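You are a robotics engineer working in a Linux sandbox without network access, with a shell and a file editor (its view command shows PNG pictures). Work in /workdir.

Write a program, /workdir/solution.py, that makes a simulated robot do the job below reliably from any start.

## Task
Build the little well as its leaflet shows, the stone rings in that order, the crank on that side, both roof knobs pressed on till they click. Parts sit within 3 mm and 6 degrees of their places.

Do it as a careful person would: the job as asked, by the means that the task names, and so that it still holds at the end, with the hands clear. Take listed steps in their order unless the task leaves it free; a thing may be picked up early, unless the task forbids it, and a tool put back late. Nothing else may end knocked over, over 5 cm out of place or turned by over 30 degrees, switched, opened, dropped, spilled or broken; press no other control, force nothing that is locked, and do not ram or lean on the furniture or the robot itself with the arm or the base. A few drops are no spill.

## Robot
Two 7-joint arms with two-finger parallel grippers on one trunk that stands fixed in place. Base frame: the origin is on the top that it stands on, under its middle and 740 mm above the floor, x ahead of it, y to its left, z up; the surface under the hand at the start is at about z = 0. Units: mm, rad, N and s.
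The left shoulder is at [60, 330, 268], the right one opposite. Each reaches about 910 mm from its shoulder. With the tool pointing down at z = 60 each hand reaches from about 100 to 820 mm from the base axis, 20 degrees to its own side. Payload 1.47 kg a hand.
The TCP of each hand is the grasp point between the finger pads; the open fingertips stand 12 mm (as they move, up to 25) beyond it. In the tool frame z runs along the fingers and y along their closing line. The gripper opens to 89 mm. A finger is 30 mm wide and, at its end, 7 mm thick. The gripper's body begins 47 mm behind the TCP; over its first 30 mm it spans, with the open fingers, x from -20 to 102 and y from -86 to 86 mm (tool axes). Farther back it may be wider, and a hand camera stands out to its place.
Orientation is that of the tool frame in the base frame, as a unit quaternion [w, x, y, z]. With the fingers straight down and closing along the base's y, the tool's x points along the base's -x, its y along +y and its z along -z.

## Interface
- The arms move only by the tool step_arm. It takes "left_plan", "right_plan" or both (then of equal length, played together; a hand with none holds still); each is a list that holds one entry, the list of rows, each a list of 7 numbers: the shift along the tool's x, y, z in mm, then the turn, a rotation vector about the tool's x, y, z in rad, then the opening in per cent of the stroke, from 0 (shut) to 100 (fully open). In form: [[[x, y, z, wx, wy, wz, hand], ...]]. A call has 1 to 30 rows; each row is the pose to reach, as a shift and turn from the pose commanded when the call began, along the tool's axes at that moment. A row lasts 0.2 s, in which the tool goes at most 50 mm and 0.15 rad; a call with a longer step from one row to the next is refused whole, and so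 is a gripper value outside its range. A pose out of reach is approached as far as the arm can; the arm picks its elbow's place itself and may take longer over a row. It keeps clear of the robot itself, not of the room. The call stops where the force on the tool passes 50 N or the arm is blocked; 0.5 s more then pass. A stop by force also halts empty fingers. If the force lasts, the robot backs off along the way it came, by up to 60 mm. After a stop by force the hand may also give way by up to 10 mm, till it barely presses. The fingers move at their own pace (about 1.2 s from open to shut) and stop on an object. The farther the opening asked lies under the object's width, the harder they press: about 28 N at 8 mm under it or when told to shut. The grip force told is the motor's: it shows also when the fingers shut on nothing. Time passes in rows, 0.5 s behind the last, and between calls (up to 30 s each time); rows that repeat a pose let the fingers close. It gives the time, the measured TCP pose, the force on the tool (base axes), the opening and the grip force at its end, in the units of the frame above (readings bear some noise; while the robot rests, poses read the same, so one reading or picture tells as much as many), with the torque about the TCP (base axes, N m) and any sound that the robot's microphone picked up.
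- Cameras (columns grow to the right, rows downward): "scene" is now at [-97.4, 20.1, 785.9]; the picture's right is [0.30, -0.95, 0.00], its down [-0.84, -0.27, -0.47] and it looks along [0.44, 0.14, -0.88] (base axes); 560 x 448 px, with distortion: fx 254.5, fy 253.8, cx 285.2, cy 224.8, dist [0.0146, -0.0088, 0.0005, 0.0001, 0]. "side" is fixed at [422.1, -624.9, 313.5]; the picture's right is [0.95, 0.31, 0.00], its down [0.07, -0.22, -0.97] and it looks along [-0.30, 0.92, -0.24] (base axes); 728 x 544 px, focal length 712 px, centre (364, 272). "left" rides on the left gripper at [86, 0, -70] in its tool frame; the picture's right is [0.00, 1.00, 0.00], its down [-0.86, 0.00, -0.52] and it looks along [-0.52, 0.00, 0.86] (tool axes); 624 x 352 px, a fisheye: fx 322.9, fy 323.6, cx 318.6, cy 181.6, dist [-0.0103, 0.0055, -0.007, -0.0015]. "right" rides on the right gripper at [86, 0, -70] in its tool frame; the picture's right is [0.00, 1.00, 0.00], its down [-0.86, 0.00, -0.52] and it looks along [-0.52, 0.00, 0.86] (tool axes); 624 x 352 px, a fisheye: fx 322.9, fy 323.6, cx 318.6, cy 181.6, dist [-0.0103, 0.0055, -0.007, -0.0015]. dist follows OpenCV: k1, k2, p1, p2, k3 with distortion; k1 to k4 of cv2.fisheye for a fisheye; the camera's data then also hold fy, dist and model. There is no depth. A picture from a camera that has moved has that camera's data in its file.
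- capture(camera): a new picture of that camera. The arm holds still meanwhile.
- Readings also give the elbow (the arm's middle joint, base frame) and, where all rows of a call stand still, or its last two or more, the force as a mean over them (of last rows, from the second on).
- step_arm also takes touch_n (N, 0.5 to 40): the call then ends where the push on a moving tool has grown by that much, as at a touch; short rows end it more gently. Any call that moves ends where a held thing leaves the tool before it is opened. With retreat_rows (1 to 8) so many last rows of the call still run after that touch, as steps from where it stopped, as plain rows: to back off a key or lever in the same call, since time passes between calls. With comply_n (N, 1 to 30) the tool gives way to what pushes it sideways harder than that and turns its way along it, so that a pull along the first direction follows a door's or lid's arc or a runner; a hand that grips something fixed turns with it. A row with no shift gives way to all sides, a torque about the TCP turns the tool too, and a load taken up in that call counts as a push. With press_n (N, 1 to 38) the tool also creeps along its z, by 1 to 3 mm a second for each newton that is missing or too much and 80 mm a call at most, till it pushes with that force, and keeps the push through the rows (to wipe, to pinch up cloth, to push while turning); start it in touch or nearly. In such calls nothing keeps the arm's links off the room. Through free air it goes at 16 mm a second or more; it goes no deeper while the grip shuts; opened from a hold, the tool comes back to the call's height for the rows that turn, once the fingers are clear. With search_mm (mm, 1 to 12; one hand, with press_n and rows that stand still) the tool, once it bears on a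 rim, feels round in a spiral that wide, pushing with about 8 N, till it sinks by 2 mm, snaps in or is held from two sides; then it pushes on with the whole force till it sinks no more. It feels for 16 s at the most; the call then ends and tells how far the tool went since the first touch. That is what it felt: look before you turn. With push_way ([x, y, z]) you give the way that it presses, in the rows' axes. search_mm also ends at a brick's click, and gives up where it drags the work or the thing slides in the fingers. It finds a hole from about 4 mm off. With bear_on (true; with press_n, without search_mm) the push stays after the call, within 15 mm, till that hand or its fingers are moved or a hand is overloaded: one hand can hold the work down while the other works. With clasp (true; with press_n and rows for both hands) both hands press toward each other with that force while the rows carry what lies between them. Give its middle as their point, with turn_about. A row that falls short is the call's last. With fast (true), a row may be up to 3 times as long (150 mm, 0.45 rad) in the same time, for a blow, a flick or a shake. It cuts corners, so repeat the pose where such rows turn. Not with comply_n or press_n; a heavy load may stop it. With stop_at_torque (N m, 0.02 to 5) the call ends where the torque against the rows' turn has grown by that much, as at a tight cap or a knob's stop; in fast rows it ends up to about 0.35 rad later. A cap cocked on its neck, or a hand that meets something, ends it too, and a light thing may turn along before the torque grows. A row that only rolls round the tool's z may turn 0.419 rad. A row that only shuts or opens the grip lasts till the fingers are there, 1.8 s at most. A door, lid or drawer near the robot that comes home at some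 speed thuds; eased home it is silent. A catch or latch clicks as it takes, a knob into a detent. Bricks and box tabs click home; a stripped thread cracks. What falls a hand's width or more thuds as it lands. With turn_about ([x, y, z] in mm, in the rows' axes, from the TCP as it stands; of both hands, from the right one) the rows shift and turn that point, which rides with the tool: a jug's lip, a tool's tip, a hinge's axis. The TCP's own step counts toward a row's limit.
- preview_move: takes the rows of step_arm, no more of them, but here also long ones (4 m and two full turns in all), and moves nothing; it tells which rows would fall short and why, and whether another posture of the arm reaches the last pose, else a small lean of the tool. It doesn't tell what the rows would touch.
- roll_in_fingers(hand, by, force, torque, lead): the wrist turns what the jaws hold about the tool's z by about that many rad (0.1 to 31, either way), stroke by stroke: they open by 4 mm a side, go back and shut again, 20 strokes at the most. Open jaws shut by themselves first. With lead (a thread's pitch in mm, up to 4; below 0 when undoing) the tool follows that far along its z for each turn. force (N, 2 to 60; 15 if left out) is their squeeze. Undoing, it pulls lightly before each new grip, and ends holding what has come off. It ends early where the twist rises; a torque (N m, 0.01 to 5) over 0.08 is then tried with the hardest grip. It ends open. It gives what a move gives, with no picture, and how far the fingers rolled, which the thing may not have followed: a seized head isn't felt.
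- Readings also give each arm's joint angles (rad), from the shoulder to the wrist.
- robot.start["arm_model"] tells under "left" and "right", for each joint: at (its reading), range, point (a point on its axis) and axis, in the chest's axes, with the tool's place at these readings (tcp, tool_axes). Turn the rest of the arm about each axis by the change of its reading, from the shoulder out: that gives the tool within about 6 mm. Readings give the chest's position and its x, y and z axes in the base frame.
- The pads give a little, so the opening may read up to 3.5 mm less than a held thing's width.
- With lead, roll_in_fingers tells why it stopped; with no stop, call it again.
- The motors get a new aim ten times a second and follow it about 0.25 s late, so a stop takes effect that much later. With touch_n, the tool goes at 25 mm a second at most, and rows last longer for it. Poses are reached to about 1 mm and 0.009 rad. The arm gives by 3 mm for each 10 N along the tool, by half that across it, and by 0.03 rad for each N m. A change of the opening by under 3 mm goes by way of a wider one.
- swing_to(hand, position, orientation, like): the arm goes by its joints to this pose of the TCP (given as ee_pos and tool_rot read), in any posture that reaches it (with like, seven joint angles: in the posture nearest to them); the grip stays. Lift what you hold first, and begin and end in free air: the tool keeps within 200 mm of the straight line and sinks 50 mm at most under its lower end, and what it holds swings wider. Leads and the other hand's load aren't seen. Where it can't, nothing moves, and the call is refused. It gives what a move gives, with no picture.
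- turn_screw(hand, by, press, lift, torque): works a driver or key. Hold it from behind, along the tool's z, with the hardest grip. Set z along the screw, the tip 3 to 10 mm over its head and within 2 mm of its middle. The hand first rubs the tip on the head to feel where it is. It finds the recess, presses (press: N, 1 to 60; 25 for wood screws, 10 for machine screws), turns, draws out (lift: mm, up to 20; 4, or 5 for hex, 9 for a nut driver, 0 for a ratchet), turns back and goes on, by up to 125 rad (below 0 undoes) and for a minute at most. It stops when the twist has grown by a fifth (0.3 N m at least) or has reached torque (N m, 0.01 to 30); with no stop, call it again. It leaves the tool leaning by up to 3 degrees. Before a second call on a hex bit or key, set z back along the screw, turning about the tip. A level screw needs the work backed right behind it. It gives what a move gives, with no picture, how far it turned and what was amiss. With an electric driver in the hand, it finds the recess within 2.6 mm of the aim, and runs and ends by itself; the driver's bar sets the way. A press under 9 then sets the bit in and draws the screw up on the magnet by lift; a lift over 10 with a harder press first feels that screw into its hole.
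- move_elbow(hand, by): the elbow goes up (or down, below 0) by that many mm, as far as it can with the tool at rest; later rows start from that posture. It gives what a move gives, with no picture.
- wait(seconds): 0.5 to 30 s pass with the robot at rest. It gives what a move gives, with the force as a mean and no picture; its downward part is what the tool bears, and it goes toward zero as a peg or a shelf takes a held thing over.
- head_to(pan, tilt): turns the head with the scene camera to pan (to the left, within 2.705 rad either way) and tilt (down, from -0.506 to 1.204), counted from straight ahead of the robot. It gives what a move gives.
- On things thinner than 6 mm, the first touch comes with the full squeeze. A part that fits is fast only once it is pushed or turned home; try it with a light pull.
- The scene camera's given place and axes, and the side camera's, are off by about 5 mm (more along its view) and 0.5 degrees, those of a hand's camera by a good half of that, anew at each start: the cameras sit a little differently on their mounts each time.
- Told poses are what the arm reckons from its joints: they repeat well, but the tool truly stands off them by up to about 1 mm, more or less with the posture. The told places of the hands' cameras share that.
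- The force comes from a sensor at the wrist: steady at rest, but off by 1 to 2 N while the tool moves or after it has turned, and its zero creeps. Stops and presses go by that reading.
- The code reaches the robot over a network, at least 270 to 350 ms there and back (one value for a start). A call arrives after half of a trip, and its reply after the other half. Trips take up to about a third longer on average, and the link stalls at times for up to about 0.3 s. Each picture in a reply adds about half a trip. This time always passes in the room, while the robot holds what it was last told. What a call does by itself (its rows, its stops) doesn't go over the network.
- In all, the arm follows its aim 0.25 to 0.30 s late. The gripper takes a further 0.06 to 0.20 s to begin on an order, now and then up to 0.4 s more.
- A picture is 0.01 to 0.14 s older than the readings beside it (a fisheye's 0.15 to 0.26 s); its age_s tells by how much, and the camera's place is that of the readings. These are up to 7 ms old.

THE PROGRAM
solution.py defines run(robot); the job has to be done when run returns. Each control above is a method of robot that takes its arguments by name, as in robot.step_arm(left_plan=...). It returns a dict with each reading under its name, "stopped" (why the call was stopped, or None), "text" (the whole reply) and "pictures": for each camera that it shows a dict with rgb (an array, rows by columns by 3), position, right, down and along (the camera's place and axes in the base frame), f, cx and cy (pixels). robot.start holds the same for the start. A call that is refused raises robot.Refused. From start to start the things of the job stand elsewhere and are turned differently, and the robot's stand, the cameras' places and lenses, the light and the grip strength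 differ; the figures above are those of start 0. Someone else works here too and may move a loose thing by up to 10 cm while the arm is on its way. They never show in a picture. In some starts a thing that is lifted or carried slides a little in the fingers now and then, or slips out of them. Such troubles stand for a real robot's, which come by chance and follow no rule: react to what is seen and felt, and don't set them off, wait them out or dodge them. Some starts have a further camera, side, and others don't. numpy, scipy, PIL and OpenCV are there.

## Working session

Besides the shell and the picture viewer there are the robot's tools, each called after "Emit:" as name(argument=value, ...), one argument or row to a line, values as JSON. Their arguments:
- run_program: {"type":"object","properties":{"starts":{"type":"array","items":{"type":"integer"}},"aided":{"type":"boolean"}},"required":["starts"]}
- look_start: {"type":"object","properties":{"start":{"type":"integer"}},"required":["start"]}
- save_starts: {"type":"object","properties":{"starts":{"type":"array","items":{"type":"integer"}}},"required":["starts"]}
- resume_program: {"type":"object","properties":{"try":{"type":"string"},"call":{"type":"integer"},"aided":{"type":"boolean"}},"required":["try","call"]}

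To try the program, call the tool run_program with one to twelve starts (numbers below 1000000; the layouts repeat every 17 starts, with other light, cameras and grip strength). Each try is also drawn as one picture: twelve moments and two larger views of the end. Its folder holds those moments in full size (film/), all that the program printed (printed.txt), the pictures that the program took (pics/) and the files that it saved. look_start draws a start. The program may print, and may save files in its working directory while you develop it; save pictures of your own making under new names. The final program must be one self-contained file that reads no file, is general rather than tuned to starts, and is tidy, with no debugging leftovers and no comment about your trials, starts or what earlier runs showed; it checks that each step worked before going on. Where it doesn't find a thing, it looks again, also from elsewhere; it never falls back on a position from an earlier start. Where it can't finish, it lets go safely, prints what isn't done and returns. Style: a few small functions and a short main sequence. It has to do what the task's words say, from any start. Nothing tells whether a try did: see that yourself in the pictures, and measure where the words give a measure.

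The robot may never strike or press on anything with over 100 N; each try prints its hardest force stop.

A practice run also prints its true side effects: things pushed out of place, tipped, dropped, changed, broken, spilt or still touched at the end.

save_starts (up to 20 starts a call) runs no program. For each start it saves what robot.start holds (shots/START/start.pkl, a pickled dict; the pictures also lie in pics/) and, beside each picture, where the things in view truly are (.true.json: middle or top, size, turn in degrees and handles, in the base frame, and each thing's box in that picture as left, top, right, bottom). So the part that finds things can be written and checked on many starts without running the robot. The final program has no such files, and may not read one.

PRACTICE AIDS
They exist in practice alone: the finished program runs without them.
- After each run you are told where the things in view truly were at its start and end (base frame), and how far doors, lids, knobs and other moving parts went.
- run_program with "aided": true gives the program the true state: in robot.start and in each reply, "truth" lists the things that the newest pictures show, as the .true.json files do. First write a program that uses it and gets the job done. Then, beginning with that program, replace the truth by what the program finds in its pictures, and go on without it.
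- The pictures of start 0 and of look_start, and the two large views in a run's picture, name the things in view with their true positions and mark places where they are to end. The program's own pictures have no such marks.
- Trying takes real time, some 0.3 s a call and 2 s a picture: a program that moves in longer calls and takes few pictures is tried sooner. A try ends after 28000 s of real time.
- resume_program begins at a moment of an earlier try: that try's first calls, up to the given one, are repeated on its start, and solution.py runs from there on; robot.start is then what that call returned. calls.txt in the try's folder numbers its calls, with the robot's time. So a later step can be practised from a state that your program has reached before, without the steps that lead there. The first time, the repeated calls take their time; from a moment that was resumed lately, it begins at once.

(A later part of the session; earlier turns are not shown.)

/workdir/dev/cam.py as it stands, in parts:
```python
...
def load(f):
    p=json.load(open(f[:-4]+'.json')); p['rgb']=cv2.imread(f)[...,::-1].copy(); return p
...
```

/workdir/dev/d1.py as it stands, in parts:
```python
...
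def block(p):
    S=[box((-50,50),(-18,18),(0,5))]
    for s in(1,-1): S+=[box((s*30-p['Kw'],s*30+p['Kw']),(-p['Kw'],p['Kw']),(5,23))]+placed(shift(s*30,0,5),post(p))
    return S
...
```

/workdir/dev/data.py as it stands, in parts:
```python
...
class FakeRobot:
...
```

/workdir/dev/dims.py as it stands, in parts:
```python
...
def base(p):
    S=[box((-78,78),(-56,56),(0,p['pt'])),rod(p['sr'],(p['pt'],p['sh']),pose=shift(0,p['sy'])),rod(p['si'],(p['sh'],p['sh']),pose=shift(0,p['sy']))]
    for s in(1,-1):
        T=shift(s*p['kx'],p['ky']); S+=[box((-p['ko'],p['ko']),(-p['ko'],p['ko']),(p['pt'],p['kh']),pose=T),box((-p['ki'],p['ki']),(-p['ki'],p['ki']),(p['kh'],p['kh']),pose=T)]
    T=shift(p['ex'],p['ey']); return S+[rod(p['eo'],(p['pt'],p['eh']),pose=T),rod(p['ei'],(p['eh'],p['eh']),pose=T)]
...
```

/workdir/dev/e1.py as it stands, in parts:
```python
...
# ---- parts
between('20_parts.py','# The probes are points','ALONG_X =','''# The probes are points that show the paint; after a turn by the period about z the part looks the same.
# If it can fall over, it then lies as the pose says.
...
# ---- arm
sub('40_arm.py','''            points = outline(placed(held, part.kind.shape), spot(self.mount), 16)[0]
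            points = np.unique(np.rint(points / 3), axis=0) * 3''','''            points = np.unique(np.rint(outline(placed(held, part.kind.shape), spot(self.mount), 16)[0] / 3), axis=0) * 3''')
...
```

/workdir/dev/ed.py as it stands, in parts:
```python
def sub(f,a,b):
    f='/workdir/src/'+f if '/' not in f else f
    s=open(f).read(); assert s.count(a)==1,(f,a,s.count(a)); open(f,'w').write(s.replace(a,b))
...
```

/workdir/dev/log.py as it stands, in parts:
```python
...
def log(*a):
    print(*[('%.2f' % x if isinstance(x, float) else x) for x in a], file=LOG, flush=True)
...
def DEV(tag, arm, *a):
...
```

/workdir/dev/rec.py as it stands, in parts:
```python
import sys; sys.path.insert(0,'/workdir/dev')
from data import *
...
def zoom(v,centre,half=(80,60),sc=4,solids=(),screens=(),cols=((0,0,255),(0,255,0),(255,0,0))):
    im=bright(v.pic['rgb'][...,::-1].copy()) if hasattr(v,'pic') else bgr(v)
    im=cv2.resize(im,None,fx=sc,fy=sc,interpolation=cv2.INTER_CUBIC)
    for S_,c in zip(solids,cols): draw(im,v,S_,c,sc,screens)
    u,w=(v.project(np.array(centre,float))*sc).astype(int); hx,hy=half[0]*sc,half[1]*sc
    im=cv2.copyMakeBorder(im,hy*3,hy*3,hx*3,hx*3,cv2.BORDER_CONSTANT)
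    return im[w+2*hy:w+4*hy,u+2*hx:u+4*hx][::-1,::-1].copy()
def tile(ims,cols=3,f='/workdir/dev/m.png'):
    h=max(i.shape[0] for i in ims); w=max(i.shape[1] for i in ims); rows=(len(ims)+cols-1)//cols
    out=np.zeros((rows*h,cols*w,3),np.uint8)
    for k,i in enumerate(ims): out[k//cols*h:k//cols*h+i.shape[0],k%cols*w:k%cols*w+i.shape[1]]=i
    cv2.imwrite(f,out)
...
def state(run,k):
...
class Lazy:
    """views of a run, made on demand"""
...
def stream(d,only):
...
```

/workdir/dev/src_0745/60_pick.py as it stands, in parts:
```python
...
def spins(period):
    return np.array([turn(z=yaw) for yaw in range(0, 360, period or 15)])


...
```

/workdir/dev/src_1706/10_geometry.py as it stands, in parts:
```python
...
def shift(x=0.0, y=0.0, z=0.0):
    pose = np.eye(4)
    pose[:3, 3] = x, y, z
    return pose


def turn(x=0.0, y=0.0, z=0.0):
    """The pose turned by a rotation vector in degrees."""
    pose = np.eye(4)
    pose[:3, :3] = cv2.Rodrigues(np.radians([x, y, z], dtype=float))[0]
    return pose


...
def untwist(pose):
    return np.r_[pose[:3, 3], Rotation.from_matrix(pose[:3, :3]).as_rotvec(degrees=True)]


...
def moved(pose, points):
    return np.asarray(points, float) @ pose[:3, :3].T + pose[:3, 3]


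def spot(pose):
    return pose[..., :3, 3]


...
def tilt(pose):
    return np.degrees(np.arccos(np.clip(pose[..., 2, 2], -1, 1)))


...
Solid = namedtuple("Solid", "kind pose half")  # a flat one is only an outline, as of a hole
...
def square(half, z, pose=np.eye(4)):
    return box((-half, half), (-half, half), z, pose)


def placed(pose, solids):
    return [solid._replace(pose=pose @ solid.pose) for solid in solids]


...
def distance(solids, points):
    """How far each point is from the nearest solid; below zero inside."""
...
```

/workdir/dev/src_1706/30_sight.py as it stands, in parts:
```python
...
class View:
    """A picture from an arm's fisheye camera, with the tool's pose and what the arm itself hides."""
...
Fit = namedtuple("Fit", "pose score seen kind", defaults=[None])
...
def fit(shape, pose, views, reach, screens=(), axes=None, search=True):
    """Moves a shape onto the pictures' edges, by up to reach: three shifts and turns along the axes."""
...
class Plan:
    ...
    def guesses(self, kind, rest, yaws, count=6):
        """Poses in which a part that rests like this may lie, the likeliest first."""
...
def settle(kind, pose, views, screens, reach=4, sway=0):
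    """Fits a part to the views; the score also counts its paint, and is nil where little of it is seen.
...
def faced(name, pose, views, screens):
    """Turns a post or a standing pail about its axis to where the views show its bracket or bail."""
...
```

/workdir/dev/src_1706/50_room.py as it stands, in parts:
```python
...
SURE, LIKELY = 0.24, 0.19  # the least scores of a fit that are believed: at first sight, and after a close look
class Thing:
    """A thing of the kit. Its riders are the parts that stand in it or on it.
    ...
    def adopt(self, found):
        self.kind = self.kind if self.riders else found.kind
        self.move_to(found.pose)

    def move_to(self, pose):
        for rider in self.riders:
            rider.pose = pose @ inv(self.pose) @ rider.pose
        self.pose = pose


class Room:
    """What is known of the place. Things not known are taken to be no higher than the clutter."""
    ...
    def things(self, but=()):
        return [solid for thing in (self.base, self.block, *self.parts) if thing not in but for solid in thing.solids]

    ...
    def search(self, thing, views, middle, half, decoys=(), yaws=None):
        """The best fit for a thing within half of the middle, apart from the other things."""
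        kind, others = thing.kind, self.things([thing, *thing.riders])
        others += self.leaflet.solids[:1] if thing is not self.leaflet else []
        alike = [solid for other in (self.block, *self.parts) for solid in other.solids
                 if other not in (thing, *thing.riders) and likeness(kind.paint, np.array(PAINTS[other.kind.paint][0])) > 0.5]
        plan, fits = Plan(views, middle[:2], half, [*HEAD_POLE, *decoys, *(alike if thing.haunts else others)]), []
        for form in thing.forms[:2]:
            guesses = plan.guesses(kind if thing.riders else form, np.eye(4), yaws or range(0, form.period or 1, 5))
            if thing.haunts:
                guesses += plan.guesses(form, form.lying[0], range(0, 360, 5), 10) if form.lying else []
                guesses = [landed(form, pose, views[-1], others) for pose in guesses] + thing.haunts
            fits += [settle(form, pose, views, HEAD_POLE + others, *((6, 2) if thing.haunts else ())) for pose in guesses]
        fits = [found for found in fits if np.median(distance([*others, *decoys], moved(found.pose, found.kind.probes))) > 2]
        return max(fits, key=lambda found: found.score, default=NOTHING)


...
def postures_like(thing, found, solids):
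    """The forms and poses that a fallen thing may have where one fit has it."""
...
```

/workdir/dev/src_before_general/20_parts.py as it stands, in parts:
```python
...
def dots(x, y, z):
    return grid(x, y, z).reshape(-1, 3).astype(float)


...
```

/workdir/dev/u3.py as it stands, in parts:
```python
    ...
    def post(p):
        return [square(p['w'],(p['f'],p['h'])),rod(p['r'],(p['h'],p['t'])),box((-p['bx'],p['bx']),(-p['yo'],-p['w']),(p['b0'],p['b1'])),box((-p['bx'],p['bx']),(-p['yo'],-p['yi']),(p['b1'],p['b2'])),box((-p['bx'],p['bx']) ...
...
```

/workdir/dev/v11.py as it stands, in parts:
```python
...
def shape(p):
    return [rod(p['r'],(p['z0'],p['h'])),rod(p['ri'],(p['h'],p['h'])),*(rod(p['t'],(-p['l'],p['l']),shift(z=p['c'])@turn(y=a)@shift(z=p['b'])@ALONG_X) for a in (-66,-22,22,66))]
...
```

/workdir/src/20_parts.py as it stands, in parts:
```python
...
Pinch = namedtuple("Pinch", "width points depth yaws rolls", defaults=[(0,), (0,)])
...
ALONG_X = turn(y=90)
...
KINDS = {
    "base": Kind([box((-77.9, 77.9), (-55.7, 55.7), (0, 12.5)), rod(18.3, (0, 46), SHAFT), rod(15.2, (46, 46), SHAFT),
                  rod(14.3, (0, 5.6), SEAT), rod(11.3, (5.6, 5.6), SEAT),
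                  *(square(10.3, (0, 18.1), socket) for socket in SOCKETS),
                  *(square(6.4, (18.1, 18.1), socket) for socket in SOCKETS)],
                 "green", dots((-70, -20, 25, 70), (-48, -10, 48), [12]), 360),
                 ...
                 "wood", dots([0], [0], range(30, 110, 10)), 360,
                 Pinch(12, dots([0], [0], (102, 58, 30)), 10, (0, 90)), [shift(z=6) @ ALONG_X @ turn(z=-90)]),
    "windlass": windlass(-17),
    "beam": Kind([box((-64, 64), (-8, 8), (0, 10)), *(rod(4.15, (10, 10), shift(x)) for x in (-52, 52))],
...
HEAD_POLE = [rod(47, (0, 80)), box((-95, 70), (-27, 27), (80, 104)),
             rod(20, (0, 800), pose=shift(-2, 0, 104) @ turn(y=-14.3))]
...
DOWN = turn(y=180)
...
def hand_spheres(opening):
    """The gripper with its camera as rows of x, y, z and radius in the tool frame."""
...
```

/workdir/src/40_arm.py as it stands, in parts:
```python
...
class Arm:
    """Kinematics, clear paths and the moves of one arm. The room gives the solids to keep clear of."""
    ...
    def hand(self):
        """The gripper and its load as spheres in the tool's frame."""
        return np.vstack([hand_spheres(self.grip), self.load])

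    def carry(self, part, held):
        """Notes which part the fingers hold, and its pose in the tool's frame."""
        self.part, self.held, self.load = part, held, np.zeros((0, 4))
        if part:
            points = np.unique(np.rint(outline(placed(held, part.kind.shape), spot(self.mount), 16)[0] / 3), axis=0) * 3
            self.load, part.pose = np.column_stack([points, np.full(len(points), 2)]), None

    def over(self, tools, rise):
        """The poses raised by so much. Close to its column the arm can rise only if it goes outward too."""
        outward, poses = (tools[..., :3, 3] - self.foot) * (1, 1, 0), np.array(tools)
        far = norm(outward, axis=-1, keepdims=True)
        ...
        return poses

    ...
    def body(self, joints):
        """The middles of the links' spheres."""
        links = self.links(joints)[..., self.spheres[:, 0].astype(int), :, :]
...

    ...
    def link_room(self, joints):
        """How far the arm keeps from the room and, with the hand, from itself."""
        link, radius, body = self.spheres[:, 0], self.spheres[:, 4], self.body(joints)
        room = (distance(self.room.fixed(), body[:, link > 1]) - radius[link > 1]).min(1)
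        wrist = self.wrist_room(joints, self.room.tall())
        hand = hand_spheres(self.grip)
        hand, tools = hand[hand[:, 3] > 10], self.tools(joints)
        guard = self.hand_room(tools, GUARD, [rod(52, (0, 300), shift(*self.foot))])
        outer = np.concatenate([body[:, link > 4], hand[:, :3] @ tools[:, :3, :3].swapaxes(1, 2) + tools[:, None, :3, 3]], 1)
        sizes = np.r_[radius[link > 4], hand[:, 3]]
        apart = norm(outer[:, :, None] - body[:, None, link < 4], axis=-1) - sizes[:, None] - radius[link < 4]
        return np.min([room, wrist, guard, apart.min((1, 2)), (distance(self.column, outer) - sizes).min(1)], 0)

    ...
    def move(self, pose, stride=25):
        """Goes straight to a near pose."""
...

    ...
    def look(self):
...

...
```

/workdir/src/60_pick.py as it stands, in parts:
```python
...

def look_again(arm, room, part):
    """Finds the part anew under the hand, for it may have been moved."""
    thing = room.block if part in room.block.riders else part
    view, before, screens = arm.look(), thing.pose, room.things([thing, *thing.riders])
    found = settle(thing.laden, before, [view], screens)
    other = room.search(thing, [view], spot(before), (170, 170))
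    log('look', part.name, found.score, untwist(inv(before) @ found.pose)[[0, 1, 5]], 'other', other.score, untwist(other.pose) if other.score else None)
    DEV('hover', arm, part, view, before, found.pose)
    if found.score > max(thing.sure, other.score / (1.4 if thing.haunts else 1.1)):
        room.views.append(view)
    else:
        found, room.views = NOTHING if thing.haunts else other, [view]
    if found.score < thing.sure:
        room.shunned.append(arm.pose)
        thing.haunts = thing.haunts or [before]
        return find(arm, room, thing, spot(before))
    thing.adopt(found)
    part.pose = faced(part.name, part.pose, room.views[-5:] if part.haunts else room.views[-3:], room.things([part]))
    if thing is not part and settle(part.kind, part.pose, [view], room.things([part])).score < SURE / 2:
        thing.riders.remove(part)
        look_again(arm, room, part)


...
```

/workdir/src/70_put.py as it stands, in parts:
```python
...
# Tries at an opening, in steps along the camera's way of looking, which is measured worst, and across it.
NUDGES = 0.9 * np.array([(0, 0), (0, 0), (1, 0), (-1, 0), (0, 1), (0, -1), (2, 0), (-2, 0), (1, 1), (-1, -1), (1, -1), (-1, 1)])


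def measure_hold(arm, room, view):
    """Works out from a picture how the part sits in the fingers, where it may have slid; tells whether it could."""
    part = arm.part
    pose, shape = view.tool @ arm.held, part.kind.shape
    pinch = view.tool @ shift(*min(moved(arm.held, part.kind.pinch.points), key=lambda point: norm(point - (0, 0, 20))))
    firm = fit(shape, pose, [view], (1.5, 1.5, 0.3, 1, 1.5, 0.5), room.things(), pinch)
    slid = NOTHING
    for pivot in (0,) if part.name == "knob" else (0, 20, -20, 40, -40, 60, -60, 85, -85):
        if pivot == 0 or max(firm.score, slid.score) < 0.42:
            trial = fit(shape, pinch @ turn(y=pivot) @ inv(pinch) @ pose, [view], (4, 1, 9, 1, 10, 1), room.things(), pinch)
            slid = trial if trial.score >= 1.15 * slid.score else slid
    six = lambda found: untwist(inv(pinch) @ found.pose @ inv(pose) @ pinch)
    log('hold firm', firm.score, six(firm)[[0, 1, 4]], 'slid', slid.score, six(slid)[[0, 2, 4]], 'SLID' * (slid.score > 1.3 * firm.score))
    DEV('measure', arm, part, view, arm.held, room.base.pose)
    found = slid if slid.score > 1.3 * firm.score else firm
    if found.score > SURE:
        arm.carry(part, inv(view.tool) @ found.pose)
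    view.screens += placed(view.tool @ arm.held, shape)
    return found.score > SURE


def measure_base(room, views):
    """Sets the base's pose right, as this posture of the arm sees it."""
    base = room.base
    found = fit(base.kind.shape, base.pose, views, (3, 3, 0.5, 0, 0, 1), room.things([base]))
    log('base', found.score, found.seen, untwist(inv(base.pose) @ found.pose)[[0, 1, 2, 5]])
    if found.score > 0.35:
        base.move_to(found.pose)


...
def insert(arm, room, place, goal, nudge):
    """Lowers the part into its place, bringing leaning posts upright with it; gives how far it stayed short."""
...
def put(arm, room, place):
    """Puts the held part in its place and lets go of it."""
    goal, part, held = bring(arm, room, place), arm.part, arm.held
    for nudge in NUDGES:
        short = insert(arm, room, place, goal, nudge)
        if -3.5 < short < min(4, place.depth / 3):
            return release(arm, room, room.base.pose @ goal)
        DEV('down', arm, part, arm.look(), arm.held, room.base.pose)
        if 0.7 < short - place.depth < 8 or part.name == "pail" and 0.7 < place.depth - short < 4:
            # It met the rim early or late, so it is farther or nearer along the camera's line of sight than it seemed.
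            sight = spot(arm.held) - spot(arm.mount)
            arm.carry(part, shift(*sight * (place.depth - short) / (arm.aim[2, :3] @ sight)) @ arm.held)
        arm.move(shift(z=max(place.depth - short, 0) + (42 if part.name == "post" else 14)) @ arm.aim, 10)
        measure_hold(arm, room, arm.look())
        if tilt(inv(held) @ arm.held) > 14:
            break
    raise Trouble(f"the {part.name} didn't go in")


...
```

```bash
cd /workdir; export OMP_NUM_THREADS=1 OPENBLAS_NUM_THREADS=1; cp -r src dev/src_1900
cat > dev/e40.py <<'P'
import sys; sys.path.insert(0,'/workdir/dev')
from ed import *
sub('20_parts.py','''Pinch(12, dots([0], [0], (102, 58, 30)), 10, (0, 90)), [shift(z=6) @ ALONG_X @ turn(z=-90)]),''',
'''Pinch(12, dots([0], [0], (102, 58, 30)), 10, (0, 90)),
                 [shift(z=6) @ ALONG_X @ turn(z=-90), shift(z=5.9) @ turn(y=80.5) @ turn(z=90)]),''')
sub('50_room.py','''        self.kind = self.kind if self.riders else found.kind
        self.move_to(found.pose)
''','''        if self.riders:
            self.move_to(min(found.pose @ spins(self.kind.period), key=lambda pose: norm(pose - self.pose)))
        else:
            self.kind, self.pose = found.kind, found.pose
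''')
sub('60_pick.py','''    part.pose = faced(part.name, part.pose, room.views[-5:] if part.haunts else room.views[-3:], room.things([part]))
    if thing is not part and settle(part.kind, part.pose, [view], room.things([part])).score < SURE / 2:
        thing.riders.remove(part)
        look_again(arm, room, part)
''','''    part.pose = faced(part.name, part.pose, room.views[-5:] if part.haunts else room.views[-3:], room.things([part]))
    if thing is not part and not stands_in_nest(room, part, view):
        thing.riders.remove(part)
        look_again(arm, room, part)
''')
sub('60_pick.py','''def look_again(arm, room, part):''','''def stands_in_nest(room, post, view):
    """Whether a post is still in its block, where it may have come to lean."""
    screens = room.things([post])
    firm, leaning = (fit(post.kind.shape, post.pose, [view], (1, 1, 0, play, play, 1), screens, post.pose @ shift(z=9))
                     for play in (0.5, 9))
    log('nest', firm.score, leaning.score, tilt(post.pose), tilt(leaning.pose))
    if leaning.score > max(1.3 * firm.score, 1.5 * SURE) and leaning.seen > 0.6 * firm.seen:
        post.pose = leaning.pose
    return settle(post.kind, post.pose, [view], screens).score > SURE / 2


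def look_again(arm, room, part):''')
sub('70_put.py','''NUDGES = 0.9 * np.array([(0, 0), (0, 0), (1, 0), (-1, 0), (0, 1), (0, -1), (2, 0), (-2, 0), (1, 1), (-1, -1), (1, -1), (-1, 1)])

''','''NUDGES = 0.9 * np.array([(0, 0), (0, 0), (1, 0), (-1, 0), (0, 1), (0, -1), (2, 0), (-2, 0), (1, 1), (-1, -1), (1, -1), (-1, 1),
                         (3, 0), (-3, 0), (2, 1), (-2, -1), (2, -1), (-2, 1)])


def pinch_point(arm):
    """The tool's pose, shifted to where the held part can swing between the pads."""
    return arm.pose @ shift(*min(moved(arm.held, arm.part.kind.pinch.points), key=lambda point: norm(point - (0, 0, 20))))

''')
sub('70_put.py','''    pinch = view.tool @ shift(*min(moved(arm.held, part.kind.pinch.points), key=lambda point: norm(point - (0, 0, 20))))
''','''    pinch = view.tool @ pinch_point(arm)
''')
sub('70_put.py','''    """The tool's pose, shifted to where the held part can swing between the pads."""
    return arm.pose @ shift(''','''    """Where the held part can swing between the pads, in the tool's frame."""
    return shift(''')
sub('70_put.py','''def measure_base(room, views):''','''def measure_foot(arm):
    """Works out how a held post has swung by the edge of its foot, which stays in the picture while the background shifts."""
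    start, views = arm.aim, []
    for rise in (36, 18, 0):
        arm.move(arm.over(start, rise))
        views.append(arm.look())
        DEV('foot', arm, arm.part, views[-1], arm.held, arm.room.base.pose)
    for view in views:
        view.told, view.screens = views[-1].told, []
    pose = arm.pose @ arm.held
    found = fit(arm.part.kind.shape[:1], pose, views, (0, 0, 0, 0.5, 2.5, 0), [square(7, (14, 160), pose)],
                arm.pose @ pinch_point(arm))
    log('foot', found.score, spot(inv(arm.pose) @ found.pose) - spot(arm.held))
    if found.score > SURE:
        arm.carry(arm.part, inv(arm.pose) @ found.pose)


def measure_base(room, views):''')
sub('70_put.py','''    for nudge in NUDGES:
        short''','''    for nudge in NUDGES:
        if part.name == "post":
            measure_foot(arm)
        short''')
P
python3 dev/e40.py; ./build.sh dev/log.py; cat dev/data.py | head -40
cat > dev/a9.py <<'P'
from rec import *
f=open('/workdir/runs/039_start183/exam.pks','rb'); arm=Arm(FakeRobot(start(183%17)),'left',None); n=0
while f.peek(1) and n<5:
    tag,name,raws,(pose,haunts,others)=pickle.load(f); n+=1
    views=[]
    for pic,rd,me in raws:
        a=Arm.__new__(Arm); a.__dict__.update(arm.__dict__); a.reply=rd; a.mount_error=me; views.append(View(pic,a))
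    th=Thing(name); th.haunts=haunts; others=[Solid(*s) for s in others]
    found=Fit(pose,0.2,1,KINDS[name])
    fits=[settle(form,p,views,HEAD_POLE+others,6,4) for form,p in postures_like(th,found,others)]
    b=max(fits,key=lambda x:x.score); print(name,spot(pose),[(round(x.score,2),int(tilt(x.pose))) for x in fits],moved(b.pose,(0,-6,78.5)),[(t['centre'],t['tilt'],t['yaw']) for t in raws[-1][1]['truth'] if t['name']=='well post'])
P
cd dev; python3 a9.py
```

```text
import sys,glob,pickle,numpy as np,cv2
sys.path.insert(0,'/workdir'); sys.path.insert(0,'/workdir/dev')
import solution as S
from solution import *
from plan import truth,BASE
from ortho import stack
from sheet import bright
np.set_printoptions(precision=2,suppress=True,linewidth=200)
class FakeRobot:
    class Refused(Exception): pass
    def __init__(s,start): s.start=start
def start(s): return pickle.load(open(f'/workdir/shots/{s}/start.pkl','rb'))
def raw(s): return pickle.load(open(sorted(glob.glob(f'/workdir/runs/00[789]_start{s}/data.pkl'))[-1],'rb'))
def views(s,room=None):
    arm=Arm(FakeRobot(start(s)),'left',room); out=[]
    for tag,pic,rd in raw(s):
        arm.reply=rd; v=View(pic,arm); v.tag=tag; out.append(v)
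    return arm,out
def bgr(v): return bright(np.clip(v.rgb,0,255).astype(np.uint8)[...,::-1].copy())
def draw(im,v,solids,col=(0,0,255),sc=1,screens=()):
    eye=spot(v.camera); p,_=outline(solids,eye,1.0); ok=~hidden(solids,p,eye)&v.sees(p,screens)
    for x,y in (v.project(p[ok])+0.5)*sc-0.5:
        im[int(round(y)),int(round(x))]=col
    return im
import re,os
def runtruth(s):
    T={}
    for t in truth(s):
        c=np.array(t['centre'],float); P=shift(c[0],c[1])@turn(z=t['yaw']); n=t['name']
        k={'grey stone ring':'grey ring','cream stone ring':'cream ring','red stone ring':'red ring','toy pail':'pail','well post':'post','windlass':'windlass','tie beam':'beam','well roof':'roof','roof knob':'knob','well leaflet':'leaflet'}.get(n)
        if k=='post': P=P@shift(0,6,5)
        if k=='windlass': P=P@shift(-11.7,-6,0)
        if k: T.setdefault(k,[]).append(P)
    a,b=T['post']; T['block']=[shift(*((spot(a)+spot(b))/2)[:2])@turn(z=heading(a))]
    T['base']=[shift(*BASE[s])@turn(z=-90)]
    if 'leaflet' not in T: T['leaflet']=[{1:shift(633,605)@turn(z=-90),11:shift(638,188)@turn(z=-89)}[s]]
    T['leaflet']=[T['leaflet'][0]@shift(0,-98,0)]
    return T
def calviews(s,room=None):
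    arm,V=views(s,room); f=f'/workdir/dev/cache_cal{s}.pkl'
post [226.88  20.25   6.  ] [(np.float64(0.12), 90), (np.float64(0.07), 0), (np.float64(0.07), 0), (np.float64(0.12), 90), (np.float64(0.1), 90), (np.float64(0.18), 80), (np.float64(0.24), 80)] [254.82   8.62  12.94] [([286.0, -5.0, 13.0], 80, -120.0), ([297.0, 332.0, 84.0], 0, 178.0)]
post [259.51  11.64   6.  ] [(np.float64(0.17), 90), (np.float64(0.04), 0), (np.float64(0.03), 0), (np.float64(0.17), 90), (np.float64(0.17), 90), (np.float64(0.15), 80), (np.float64(0.45), 80)] [286.45  -6.31  12.94] [([286.0, -5.0, 13.0], 80, -120.0), ([297.0, 332.0, 84.0], 0, 178.0)]
post [354.43 -46.42   6.  ] [(np.float64(0.16), 90), (np.float64(0.02), 0), (np.float64(0.03), 0), (np.float64(0.16), 90), (np.float64(0.15), 90), (np.float64(0.47), 80), (np.float64(0.15), 80)] [286.21  -6.17  12.94] [([286.0, -5.0, 13.0], 80, -120.0), ([297.0, 332.0, 84.0], 0, 178.0)]
post [307.79 328.34   2.99] [(np.float64(0.07), 14), (np.float64(0.04), 31), (np.float64(0.06), 31), (np.float64(0.03), 119), (np.float64(0.04), 55), (np.float64(0.04), 120), (np.float64(0.05), 27)] [336.09 329.51  81.06] [([286.0, -5.0, 13.0], 80, -120.0), ([297.0, 332.0, 84.0], 0, 178.0)]
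post [225.25  28.68   6.  ] [(np.float64(0.12), 90), (np.float64(0.04), 0), (np.float64(0.03), 0), (np.float64(0.12), 90), (np.float64(0.11), 90), (np.float64(0.16), 80), (np.float64(0.17), 80)] [259.79   6.7   12.94] [([286.0, -5.0, 13.0], 80, -120.0), ([297.0, 332.0, 84.0], 0, 178.0)]
```

```bash
cd /workdir; export OMP_NUM_THREADS=1 OPENBLAS_NUM_THREADS=1
python3 - <<'P'
import sys; sys.path.insert(0,'/workdir/dev')
from ed import *
sub('50_room.py','''                guesses += plan.guesses(form, form.lying[0], range(0, 360, 5), 10) if form.lying else []
''','''                guesses += [pose for rest in form.lying[:2] for pose in plan.guesses(form, rest, range(0, 360, 5), 8)]
''')
P
./build.sh dev/log.py
cat > dev/a10.py <<'P'
from rec import *
import sys
for d in sorted(glob.glob('/workdir/runs/03[89]_start*'))[int(sys.argv[1])::2]:
    run=d.split('/')[-1]
    try: arm,room,steps=state(run,0)
    except Exception as e: print(run,e); continue
    for v in stream(d,['post']):
        if v.tag=='hover':
            before,found=v.extra
            if abs(found[2,3])>1 or norm(spot(before)-spot(room.block.pose))>120 or norm(spot(found)-spot(room.block.pose))>6: continue
            room.block.move_to(min(found@spins(180),key=lambda p:norm(p-room.block.pose)))
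            p=min(room.block.riders,key=lambda p:norm((spot(p.pose)-moved(v.tool,(0,0,60)))[:2]))
            sc=[s for t in (room.block,*room.block.riders) if t is not p for s in t.solids]
            f,l=(fit(p.kind.shape,p.pose,[v],(1,1,0,play,play,1),sc,p.pose@shift(z=9)) for play in (0.5,9))
            print(run,'firm %.2f seen %.2f lean %.2f seen %.2f tilt %.1f'%(f.score,f.seen,l.score,l.seen,tilt(l.pose)),'ADOPT'*bool(l.score>max(1.3*f.score,1.5*SURE) and l.seen>0.6*f.seen),[t['tilt'] for t in v.truth if t['name']=='well post' and norm(np.array(t['centre'][:2])-spot(p.pose)[:2])<25])
P
cd dev; (python3 a10.py 0 > o0.txt 2>&1 & python3 a10.py 1 > o1.txt 2>&1; wait); cat o0.txt o1.txt
```

```text
038_start170 firm 0.42 seen 0.91 lean 0.43 seen 0.91 tilt 0.5  []
038_start170 firm 0.54 seen 0.68 lean 0.56 seen 0.68 tilt 0.5  []
038_start172 firm 0.51 seen 0.91 lean 0.51 seen 0.91 tilt 0.3  []
038_start172 firm 0.54 seen 0.91 lean 0.55 seen 0.91 tilt 0.2  []
038_start174 firm 0.36 seen 0.91 lean 0.37 seen 0.91 tilt 0.6  []
038_start174 firm 0.53 seen 0.70 lean 0.54 seen 0.70 tilt 0.6  []
038_start176 firm 0.45 seen 0.91 lean 0.45 seen 0.91 tilt 0.3  []
038_start176 firm 0.53 seen 0.62 lean 0.54 seen 0.62 tilt 0.5  []
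038_start178 firm 0.58 seen 0.91 lean 0.59 seen 0.91 tilt 0.4  []
038_start178 firm 0.49 seen 0.91 lean 0.49 seen 0.91 tilt 0.3  []
038_start180 firm 0.46 seen 0.91 lean 0.47 seen 0.91 tilt 0.3  []
038_start180 firm 0.48 seen 0.68 lean 0.48 seen 0.66 tilt 0.5  []
039_start183 firm 0.46 seen 0.88 lean 0.46 seen 0.88 tilt 0.2  [0]
039_start185 firm 0.43 seen 0.91 lean 0.44 seen 0.91 tilt 0.5  [0]
039_start185 firm 0.51 seen 0.91 lean 0.51 seen 0.91 tilt 0.6  [0]
039_start188 firm 0.51 seen 0.91 lean 0.52 seen 0.91 tilt 0.4  [0]
039_start188 firm 0.48 seen 0.92 lean 0.47 seen 0.92 tilt 0.2  [0]
039_start192 firm 0.54 seen 0.90 lean 0.58 seen 0.88 tilt 0.3  [0]
039_start192 firm 0.50 seen 0.90 lean 0.50 seen 0.90 tilt 0.5  [0]
039_start196 firm 0.41 seen 0.91 lean 0.42 seen 0.90 tilt 0.7  [0]
039_start196 firm 0.49 seen 0.73 lean 0.50 seen 0.73 tilt 0.6  [0]
039_start203 firm 0.43 seen 0.91 lean 0.44 seen 0.90 tilt 0.7  [0]
039_start203 firm 0.50 seen 0.91 lean 0.51 seen 0.91 tilt 0.6  [0]
038_start171 firm 0.58 seen 0.91 lean 0.59 seen 0.91 tilt 0.5  []
038_start171 firm 0.47 seen 0.92 lean 0.47 seen 0.92 tilt 0.4  []
038_start173 firm 0.39 seen 0.91 lean 0.39 seen 0.91 tilt 0.3  []
038_start173 firm 0.50 seen 0.65 lean 0.51 seen 0.65 tilt 0.7  []
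038_start175 firm 0.50 seen 0.91 lean 0.50 seen 0.91 tilt 0.3  []
038_start175 firm 0.51 seen 0.86 lean 0.51 seen 0.86 tilt 0.1  []
038_start175 firm 0.53 seen 0.91 lean 0.53 seen 0.91 tilt 0.1  []
038_start175 firm 0.52 seen 0.91 lean 0.52 seen 0.91 tilt 0.1  []
038_start177 firm 0.44 seen 0.91 lean 0.45 seen 0.91 tilt 0.3  []
038_start177 firm 0.53 seen 0.75 lean 0.54 seen 0.75 tilt 0.6  []
038_start179 firm 0.36 seen 0.91 lean 0.36 seen 0.90 tilt 0.4  []
038_start179 firm 0.44 seen 0.62 lean 0.44 seen 0.61 tilt 0.5  []
038_start181 firm 0.46 seen 0.90 lean 0.46 seen 0.90 tilt 0.3  []
038_start181 firm 0.50 seen 0.90 lean 0.50 seen 0.90 tilt 0.3  []
039_start184 firm 0.44 seen 0.91 lean 0.44 seen 0.91 tilt 0.3  [0]
039_start184 firm 0.53 seen 0.86 lean 0.53 seen 0.86 tilt 0.7  [0]
039_start186 firm 0.49 seen 0.91 lean 0.49 seen 0.91 tilt 0.2  [0]
039_start186 firm 0.51 seen 0.91 lean 0.51 seen 0.91 tilt 0.2  [0]
039_start189 firm 0.53 seen 0.91 lean 0.53 seen 0.91 tilt 0.3  [0]
039_start189 firm 0.11 seen 0.91 lean 0.57 seen 0.89 tilt 8.1 ADOPT [8]
039_start189 firm 0.17 seen 0.86 lean 0.04 seen 0.87 tilt 11.0  []
039_start194 firm 0.46 seen 0.90 lean 0.46 seen 0.90 tilt 0.1  [0]
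039_start194 firm 0.47 seen 0.77 lean 0.48 seen 0.77 tilt 0.7  [0]
039_start197 firm 0.39 seen 0.91 lean 0.39 seen 0.91 tilt 0.2  [0]
039_start197 firm 0.48 seen 0.72 lean 0.48 seen 0.71 tilt 0.5  [0]
039_start206 firm 0.49 seen 0.91 lean 0.50 seen 0.91 tilt 0.6  [0]
039_start206 firm 0.53 seen 0.91 lean 0.54 seen 0.91 tilt 0.4  [0]
```

```bash
cd /workdir; export OMP_NUM_THREADS=1 OPENBLAS_NUM_THREADS=1; sed -n 28,39p runs/039_start189/log.txt | cut -c1-220; sed -n 52,62p runs/039_start189/calls.txt
cat > dev/a11.py <<'P'
from rec import *
L=Lazy('039_start189'); arm,room,steps=state('039_start189',1)
post=[p for p in room.block.riders if spot(p.pose)[0]<290][0]
print(untwist(post.pose))
for k in range(len(L)):
    rd=L.rd[k]
    if 140<rd['clock']<170:
        a=L[k].arm; b=a.body(a.joints); dist=distance(post.solids,b)-a.spheres[:,4]; hs=hand_spheres(a.opening); h=distance(post.solids,moved(a.pose,hs[:,:3]))-hs[:,3]
        print(k,rd['clock'],spot(a.pose),untwist(inv(DOWN)@a.pose)[3:],a.joints,'link',a.spheres[dist.argmin(),0],dist.min().round(),'hand',hs[h.argmin()],h.min().round(),'post top in tool',moved(inv(a.pose)@post.pose,(0,0,156.5)),moved(inv(a.pose)@post.pose,(0,0,111.7)),[(x['centre'],x['tilt']) for x in (rd.get('truth') or []) if x['name']=='well post' and x['centre'][0]<285])
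P
cd dev; python3 a11.py
```

```text
== STEP 1 cream ring clock 137.50 cpu 58.00 call 47
offer cream ring 86.12 cream ring 1.52
hold cream ring cost 84.50 ready True lean 24.00 [ 0.26 -0.15 28.24]
look cream ring 0.48 [0.88 0.27 0.  ] other 0.48 [169.23 301.16   0.     0.     0.     0.  ]
between 0.43 of 0.54 1.00 [ 0.39  0.07 -0.01] hold [ -31.28   -8.38 -147.15]
shut 53.90 spin 0.00
    truth-mine in tool [-0.19 -0.66  0.05] yaw  tilt 0
hold firm 0.46 [-0.41  1.68 -0.88] slid 0.48 [-1.42  1.18 -1.46] 
base 0.57 0.74 [ 0.46  0.25  0.   -0.02]
insert [0. 0.] short -0.01 of 34 foot [-0.21 -0.31]
base 0.58 1.66 [ 0.28  0.47  0.21 -0.02]
check 0.66 0.91 [-0.09 -0.68 -0.22  0.54 -0.03 -0.  ]
52 151.7 s step_arm
53 155.7 s step_arm
54 156.1 s capture
55 158.6 s step_arm
56 159.0 s capture
57 161.1 s step_arm
58 163.3 s swing_to
59 164.9 s swing_to
60 165.3 s capture
61 167.0 s step_arm
62 168.5 s step_arm
[ 267.54  320.      5.     -0.     -0.   -171.65]
17 148.8 [178.2 298.1 100.8] [ -31.28   -8.4  -147.06] [ 0.35 -0.74  0.03  3.02 -0.04  1.28 -0.14] link 6.0 48.0 hand [  0. -30. -74.  26.] 21.0 post top in tool [ 35.88 -63.74 -82.44] [ 54.11 -63.74 -41.52] [([268.0, 327.0, 84.0], 0)]
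18 155.7 [169.5 300.2  28.5] [ -31.28   -8.4  -147.06] [ 0.34 -0.46  0.04  3.13 -0.05  0.89 -0.11] link 6.0 23.0 hand [   0.  -28. -105.   32.] 12.0 post top in tool [  14.29  -66.28 -151.97] [  32.52  -66.28 -111.05] [([268.0, 327.0, 84.0], 0)]
19 158.6 [169.3 300.4  28.5] [ -31.28   -8.4  -146.92] [ 0.34 -0.46  0.04  3.13 -0.05  0.89 -0.11] link 6.0 23.0 hand [   0.  -28. -105.   32.] 12.0 post top in tool [  14.34  -66.32 -152.06] [  32.58  -66.34 -111.14] [([268.0, 327.0, 84.0], 0)]
20 164.9 [292.9 198.1 102.2] [ -28.33  -11.89 -132.54] [ 0.36 -0.14  0.22  2.56 -0.07  1.13 -0.17] link 6.0 142.0 hand [-15.   -33.95  21.95   0.  ] 81.0 post top in tool [-119.25  -68.35  -11.33] [-100.9   -68.26   29.54] [([276.0, 321.0, 84.0], 8)]
```

```bash
cd /workdir; export OMP_NUM_THREADS=1 OPENBLAS_NUM_THREADS=1
python3 - <<'P'
import sys; sys.path.insert(0,'/workdir/dev')
from ed import *
sub('40_arm.py','''        return np.vstack([hand_spheres(self.grip), self.load])''','''        return np.vstack([hand_spheres(self.part.kind.pinch.width if self.part else self.grip), self.load])''')
sub('40_arm.py','''        hand = hand_spheres(self.grip)
        hand, tools = hand[hand[:, 3] > 10], self.tools(joints)
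''','''        hand, tools = self.hand[self.hand[:, 3] > 10], self.tools(joints)
''')
P
./build.sh dev/log.py; cat dev/dry.py; cat dev/stop*.py 2>/dev/null; cat dev/induce.py
```

```text
# planning only: kinematic fake robot, perfect perception
from data import *
import time,sys,copy
def quat(P): return np.roll(Rotation.from_matrix(P[:3,:3]).as_quat(),1).tolist()
class Dry:
    class Refused(Exception): pass
    def __init__(s,st):
        s.start=st; s.r={k:v for k,v in st.items() if k not in('pictures','arm_model')}; s.r['text']=''; s.r['stopped']=None; s.arms={}; s.width=0; s.calls=0; s.minwall=1e3; s.minself=1e3; s.trace=[]
    def set(s,h,j):
        a=s.arms[h]; P=a.tools(j); s.r=dict(s.r); s.r.update({h+'_joint angles':j.tolist(),h+'_ee_pos':spot(P).tolist(),h+'_tool_rot':quat(P)})
    def swing_to(s,hand,position,orientation,like): s.calls+=1; s.set(hand,np.array(like)); s.minself=min(s.minself,s.arms[hand].link_room(np.array([like]))[0]); s.trace.append(('swing',np.array(like))); return s.r
    def preview_move(s,**k): return {'text':'every row is in reach'}
    def step_arm(s,left_plan,**o):
        s.calls+=1; a=s.arms['left']; j=np.array(s.r['left_joint angles']); P=a.aim
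        for row in left_plan[0]:
            goal=P@twist([*row[:3],*np.degrees(row[3:6])]); j,miss=a.converge(j[None],goal[None],6); j=j[0]
            lr=a.link_room(j[None])[0]; s.minself=min(s.minself,lr)
            if miss[0]>2 or (j<a.limits[:,0]).any() or (j>a.limits[:,1]).any(): print('   !! limit',j,miss)
        s.set('left',j); s.r['left_gripper_width']=max(row[6]*.888,s.width if row[6]==0 else 0); return s.r
def setup(s,jitter=None):
    st=start(s); rb=Dry(st); room=Room(); arm=Arm(rb,'left',room); right=Arm(rb,'right',room); rb.arms=dict(left=arm,right=right)
    room.wall=13+arm.leftmost(); room.idle_arm=park(right); T=runtruth(s)
    room.base.pose=T['base'][0]; room.wall=spot(room.base.pose)[1]+340; room.leaflet.pose=T['leaflet'][0]; room.block.pose=T['block'][0]; room.clutter=55
    room.block.riders=[Thing('post',P) for P in T['post']]; room.parts=list(room.block.riders)+[Thing(k,P) for k in T if k not in('post','block','base','leaflet') for P in T[k]]
    return rb,arm,room
def patch(rb=None,verbose=False):
  S.log=(lambda *a:print('     ',*[('%.2f'%x if isinstance(x,float) else x) for x in a]) if a[0] in ('offer','hold','set down') else None) if verbose else (lambda *a:print('[set down',a[1],a[2][:2].round(),'tilt %.0f]'%a[4],end=' ') if a[0]=='set down' else print('[%s lean %.0f c %.0f]'%(a[1],a[7],a[3]),end=' ') if a[0]=='hold' else print('[drag',*a[1:],']',end=' ') if a[0]=='drag' else None); S.DEV=lambda *a:None
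  class NoView: screens=[]; arm=None
  def again(arm,room,part): arm.robot.width=part.kind.pinch.width; room.views.append(NoView())
  Arm.look=lambda s:NoView(); S.look_again=again; S.measure_hold=lambda *a:True; S.measure_base=lambda *a:None; S.measure_posts=lambda *a:None; S.faced=lambda n,p,*a:p
  S.fit=lambda shape,pose,*a,**k:Fit(pose,1.0,1.0); S.read_rings=lambda *a:['grey ring','cream ring','grey ring','red ring']; S.read_crank=lambda *a:0
  def insert(arm,room,place,goal,nudge):
    home=room.base.pose@goal@inv(arm.held); come_down(arm,home,5); arm.clicks+=arm.part.name=="knob"; return 0
  S.insert=insert
  def find(arm,room,thing,around): thing.kind=KINDS[thing.name]; P=thing.haunts[-1]; thing.pose=P if abs(tilt(P)-90)<6 and thing.kind.lying else shift(*spot(P)[:2])@turn(z=heading(P))
  S.find=find
  _drag=S.drag
  def drag(arm,room,part):
    ways=[]; log0=S.log; S.log=lambda *a:(ways.append(a[2]),log0(*a)); arm.robot.width=0
    try: _drag(arm,room,part)
    finally: S.log=log0
    part.pose=shift(*ways[0]*0.6)@part.haunts[-1]
  S.drag=drag
def build(rb,arm,room):
    for name,place in read_steps(arm,room):
        rb.minself=1e3; n=len(rb.trace); t1=time.process_time(); print('  ',name,end=' ')
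        try: fit_part(arm,room,name,place)
        except Trouble as e: print('FAILED',e); break
        print('swings',len(rb.trace)-n,'room %.0f'%rb.minself,'cpu %.1f'%(time.process_time()-t1),flush=True)
    withdraw(arm,room)
if __name__=='__main__':
  patch()
  for s in map(int,sys.argv[1:]):
    rb,arm,room=setup(s); print('== layout',s); build(rb,arm,room)
_straighten = straighten
def tell(arm, tag):
    truth = arm.look().raw[1].get('truth') or []
    truth = truth['things'] if isinstance(truth, dict) else truth
    log('TRUTH', tag, 'clicks', arm.clicks, [(t['name'].split()[-1], t['centre'], t['yaw'], t['tilt']) for t in truth if any(w in t['name'] for w in ('roof', 'beam'))])
def straighten(arm, room):
    _straighten(arm, room); tell(arm, 'natural')
    dice = np.random.default_rng(int(arm.reply['clock'] * 10))
    roof, (width, points, depth, *_) = room.roof, room.roof.kind.pinch
    holds = shift(*points[0]) @ spins(180) @ grasp(width, depth, 0)
    arm.set_grip(width + 14)
    hold = holds[go_over(arm, room, roof.pose @ holds, np.zeros(2))]
    if not come_down(arm, roof.pose @ hold, 5):
        arm.set_grip(0); way = shift(dice.choice([-7, 7]), dice.choice([-4, 0, 0, 4])); before = arm.pose
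        log('INDUCE', spot(way), arm.feel(way @ arm.aim, 1, 6), spot(arm.pose - before))
        arm.set_grip(width + 14)
    lift(arm, room); tell(arm, 'leaned')
    try: _straighten(arm, room)
    except Trouble as e: log('TROUBLE', str(e))
    tell(arm, 'straightened')
    arm.set_grip(0)
    tools = shift(*moved(roof.pose, (dice.uniform(-20, 20), dice.choice([-46, 46]), 4)) + (0, 0, fingertip(0))) @ spins(180) @ DOWN
    tool = tools[go_over(arm, room, tools, np.zeros(2))]
    if not come_down(arm, shift(z=14) @ tool, 5): log('EAVE', arm.feel(shift(z=-2) @ tool, 2, 5), spot(arm.pose - tool))
    lift(arm, room); tell(arm, 'eave')
    press_home(arm, room, 2); tell(arm, 'pressed')
    _straighten(arm, room); tell(arm, 'end')
```

```bash
cd /workdir; export OMP_NUM_THREADS=1 OPENBLAS_NUM_THREADS=1
sed -i 's/S.measure_hold=lambda \*a:True;/S.measure_hold=lambda *a:True; S.measure_foot=lambda *a:None;/' dev/dry.py
cd dev; nohup python3 dry.py 2 0 3 6 7 9 16 1 14 4 5 8 10 11 12 13 15 > dry_1900.txt 2>&1 &
cd /workdir/dev; cat > a12.py <<'P'
from rec import *
ims=[]; S.DEV=lambda *a:None; S.log=lambda *a:print('   ',*a)
for run,picks in (('039_start183',(1,2,3,6)),('039_start192',(3,4,7,9)),('039_start197',(0,1,4,8)),('038_start176',(1,2,5,9))):
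    vs=[v for v in stream(glob.glob('/workdir/runs/'+run)[0],['post']) if v.tag=='measure']
    for k in picks:
        v=vs[k]; held,base=v.extra; a=v.arm; a.room=Room(); a.aim=a.pose; a.move=lambda *x:None; a.look=lambda:v
        a.carry(Thing('post'),held); measure_hold(a,a.room,v); h1=a.held; measure_foot(a)
        foot=spot(v.tool@held); print(run,k,foot-spot(base),spot(h1)-spot(held))
        ims.append(zoom(v,foot+(6,0,0),(26,22),6,[placed(v.tool@h1,KINDS['post'].shape[:1]),placed(v.tool@a.held,KINDS['post'].shape[:1])]))
tile(ims,4)
P
python3 a12.py
```

```text
    hold firm 0.5752139498754932 [ 0.15  0.92 -0.83] slid 0.5814406400166365 [-0.42  1.2   0.39] 
    foot 0.4709775009854817 [2.22 0.05 0.01]
039_start183 1 [ 20.11 -51.85  73.11] [-1.33  1.19  0.01]
    hold firm 0.5847596791902647 [ 0.59  0.08 -0.69] slid 0.5836644622406056 [-0.14  7.57 -0.3 ] 
    foot 0.5716078597711023 [3.23 0.   0.03]
039_start183 2 [ 19.27 -52.05  75.06] [-0.65 -0.45  0.02]
    hold firm 0.5618897503792969 [ 0.15  0.16 -0.49] slid 0.5463523161653508 [-1.67  2.63  2.91] 
    foot 0.3756885634313956 [2.59 0.02 0.06]
039_start183 3 [ 20.2  -52.16  75.07] [-0.72  0.23 -0.01]
    hold firm 0.5490697328574586 [-0.32  0.08 -0.08] slid 0.5453788857056767 [-0.86  9.18  0.68] 
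    foot 0.5459543077959548 [ 4.73 -0.23  0.09]
039_start183 6 [ 19.67 -53.07  74.27] [-0.46  0.05 -0.01]
    hold firm 0.5367358662999768 [-0.51 -0.15 -0.89] slid 0.46773276285885684 [-1.48  0.93  1.77] 
    foot 0.7237799390896563 [-0.09  0.17  0.  ]
039_start192 3 [19.44 52.18 74.33] [-2.09 -0.04  0.02]
    hold firm 0.49233918454422737 [ 0.32 -0.08  1.04] slid 0.53705590021293 [ 0.27 -0.09 -0.37] 
    foot 0.41526227187972764 [ 0.09  0.04 -0.  ]
039_start192 4 [19.97 51.68 74.12] [ 2.17 -0.03 -0.01]
    hold firm 0.5426411263640295 [0.21 0.03 0.94] slid 0.5700546696399501 [ 0.31 -0.33 -0.13] 
    foot 0.7070007845748614 [-1.96 -0.11  0.02]
039_start192 7 [20.25 51.87 74.49] [ 1.89 -0.08 -0.02]
    hold firm 0.5260765127336596 [0.11 0.12 0.63] slid 0.544283905396654 [ 0.15 -0.18 -0.19] 
    foot 0.47086143710126044 [ 2.43  0.13 -0.06]
039_start192 9 [20.02 53.71 74.67] [ 1.23  0.08 -0.  ]
    hold firm 0.6572882453380765 [ 0.18 -0.93  0.9 ] slid 0.6746167482536596 [-0.84  1.09  1.29] 
    foot 0.5328249899694846 [ 0.29  0.14 -0.  ]
039_start197 0 [ 19.84 -52.43  73.97] [ 1.78 -1.35  0.03]
    hold firm 0.6177610099323328 [-0.79 -0.38  1.04] slid 0.6249184028156025 [-1.38  0.48  1.4 ] 
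    foot 0.45616881115606883 [ 0.39 -0.1  -0.01]
039_start197 1 [ 19.99 -51.57  74.53] [ 1.06 -0.63 -0.06]
    hold firm 0.6075773035779618 [-0.2  -0.28  0.66] slid 0.6368457951426848 [ 0.43 -0.62 -0.8 ] 
    foot 0.48109132175860686 [ 0.21 -0.01 -0.  ]
039_start197 4 [ 19.88 -51.56  74.22] [ 0.98 -0.22 -0.02]
    hold firm 0.7344119189209853 [ 0.42  0.19 -1.83] slid 0.7051968738027781 [ 0.55 -2.15 -1.5 ] 
    foot 0.8424411343091025 [-0.14 -0.    0.  ]
039_start197 8 [ 19.48 -53.52  73.89] [-2.83  0.33  0.1 ]
    hold firm 0.5879807893382131 [-1.34  1.32  0.14] slid 0.4619042969393435 [-1.43  4.66  6.24] 
    foot 0.5410880413360689 [ 0.11 -0.28 -0.05]
038_start176 1 [19.89 51.82 73.97] [-1.11  0.91 -0.08]
    hold firm 0.5956356360932059 [-0.4  -0.4   0.25] slid 0.571161058463155 [-0.77  0.43  0.57] 
    foot 0.5428306601955737 [ 0.02 -0.02 -0.01]
038_start176 2 [20.05 51.34 74.79] [ 0.01 -0.18 -0.16]
    hold firm 0.5922247822034782 [ 0.41 -0.14 -0.15] slid 0.5972098542741698 [ 0.99 -0.81 -0.51] 
    foot 0.5208197668405705 [-0.08 -0.21  0.04]
038_start176 5 [18.84 51.74 74.49] [0.16 0.1  0.04]
    hold firm 0.6016680674993056 [ 0.15 -0.32 -0.03] slid 0.6037026173407712 [ 0.55 -0.56 -0.28] 
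    foot 0.542743668775154 [-0.06 -0.47  0.03]
038_start176 9 [19.55 51.22 74.85] [ 0.09 -0.11 -0.03]
```

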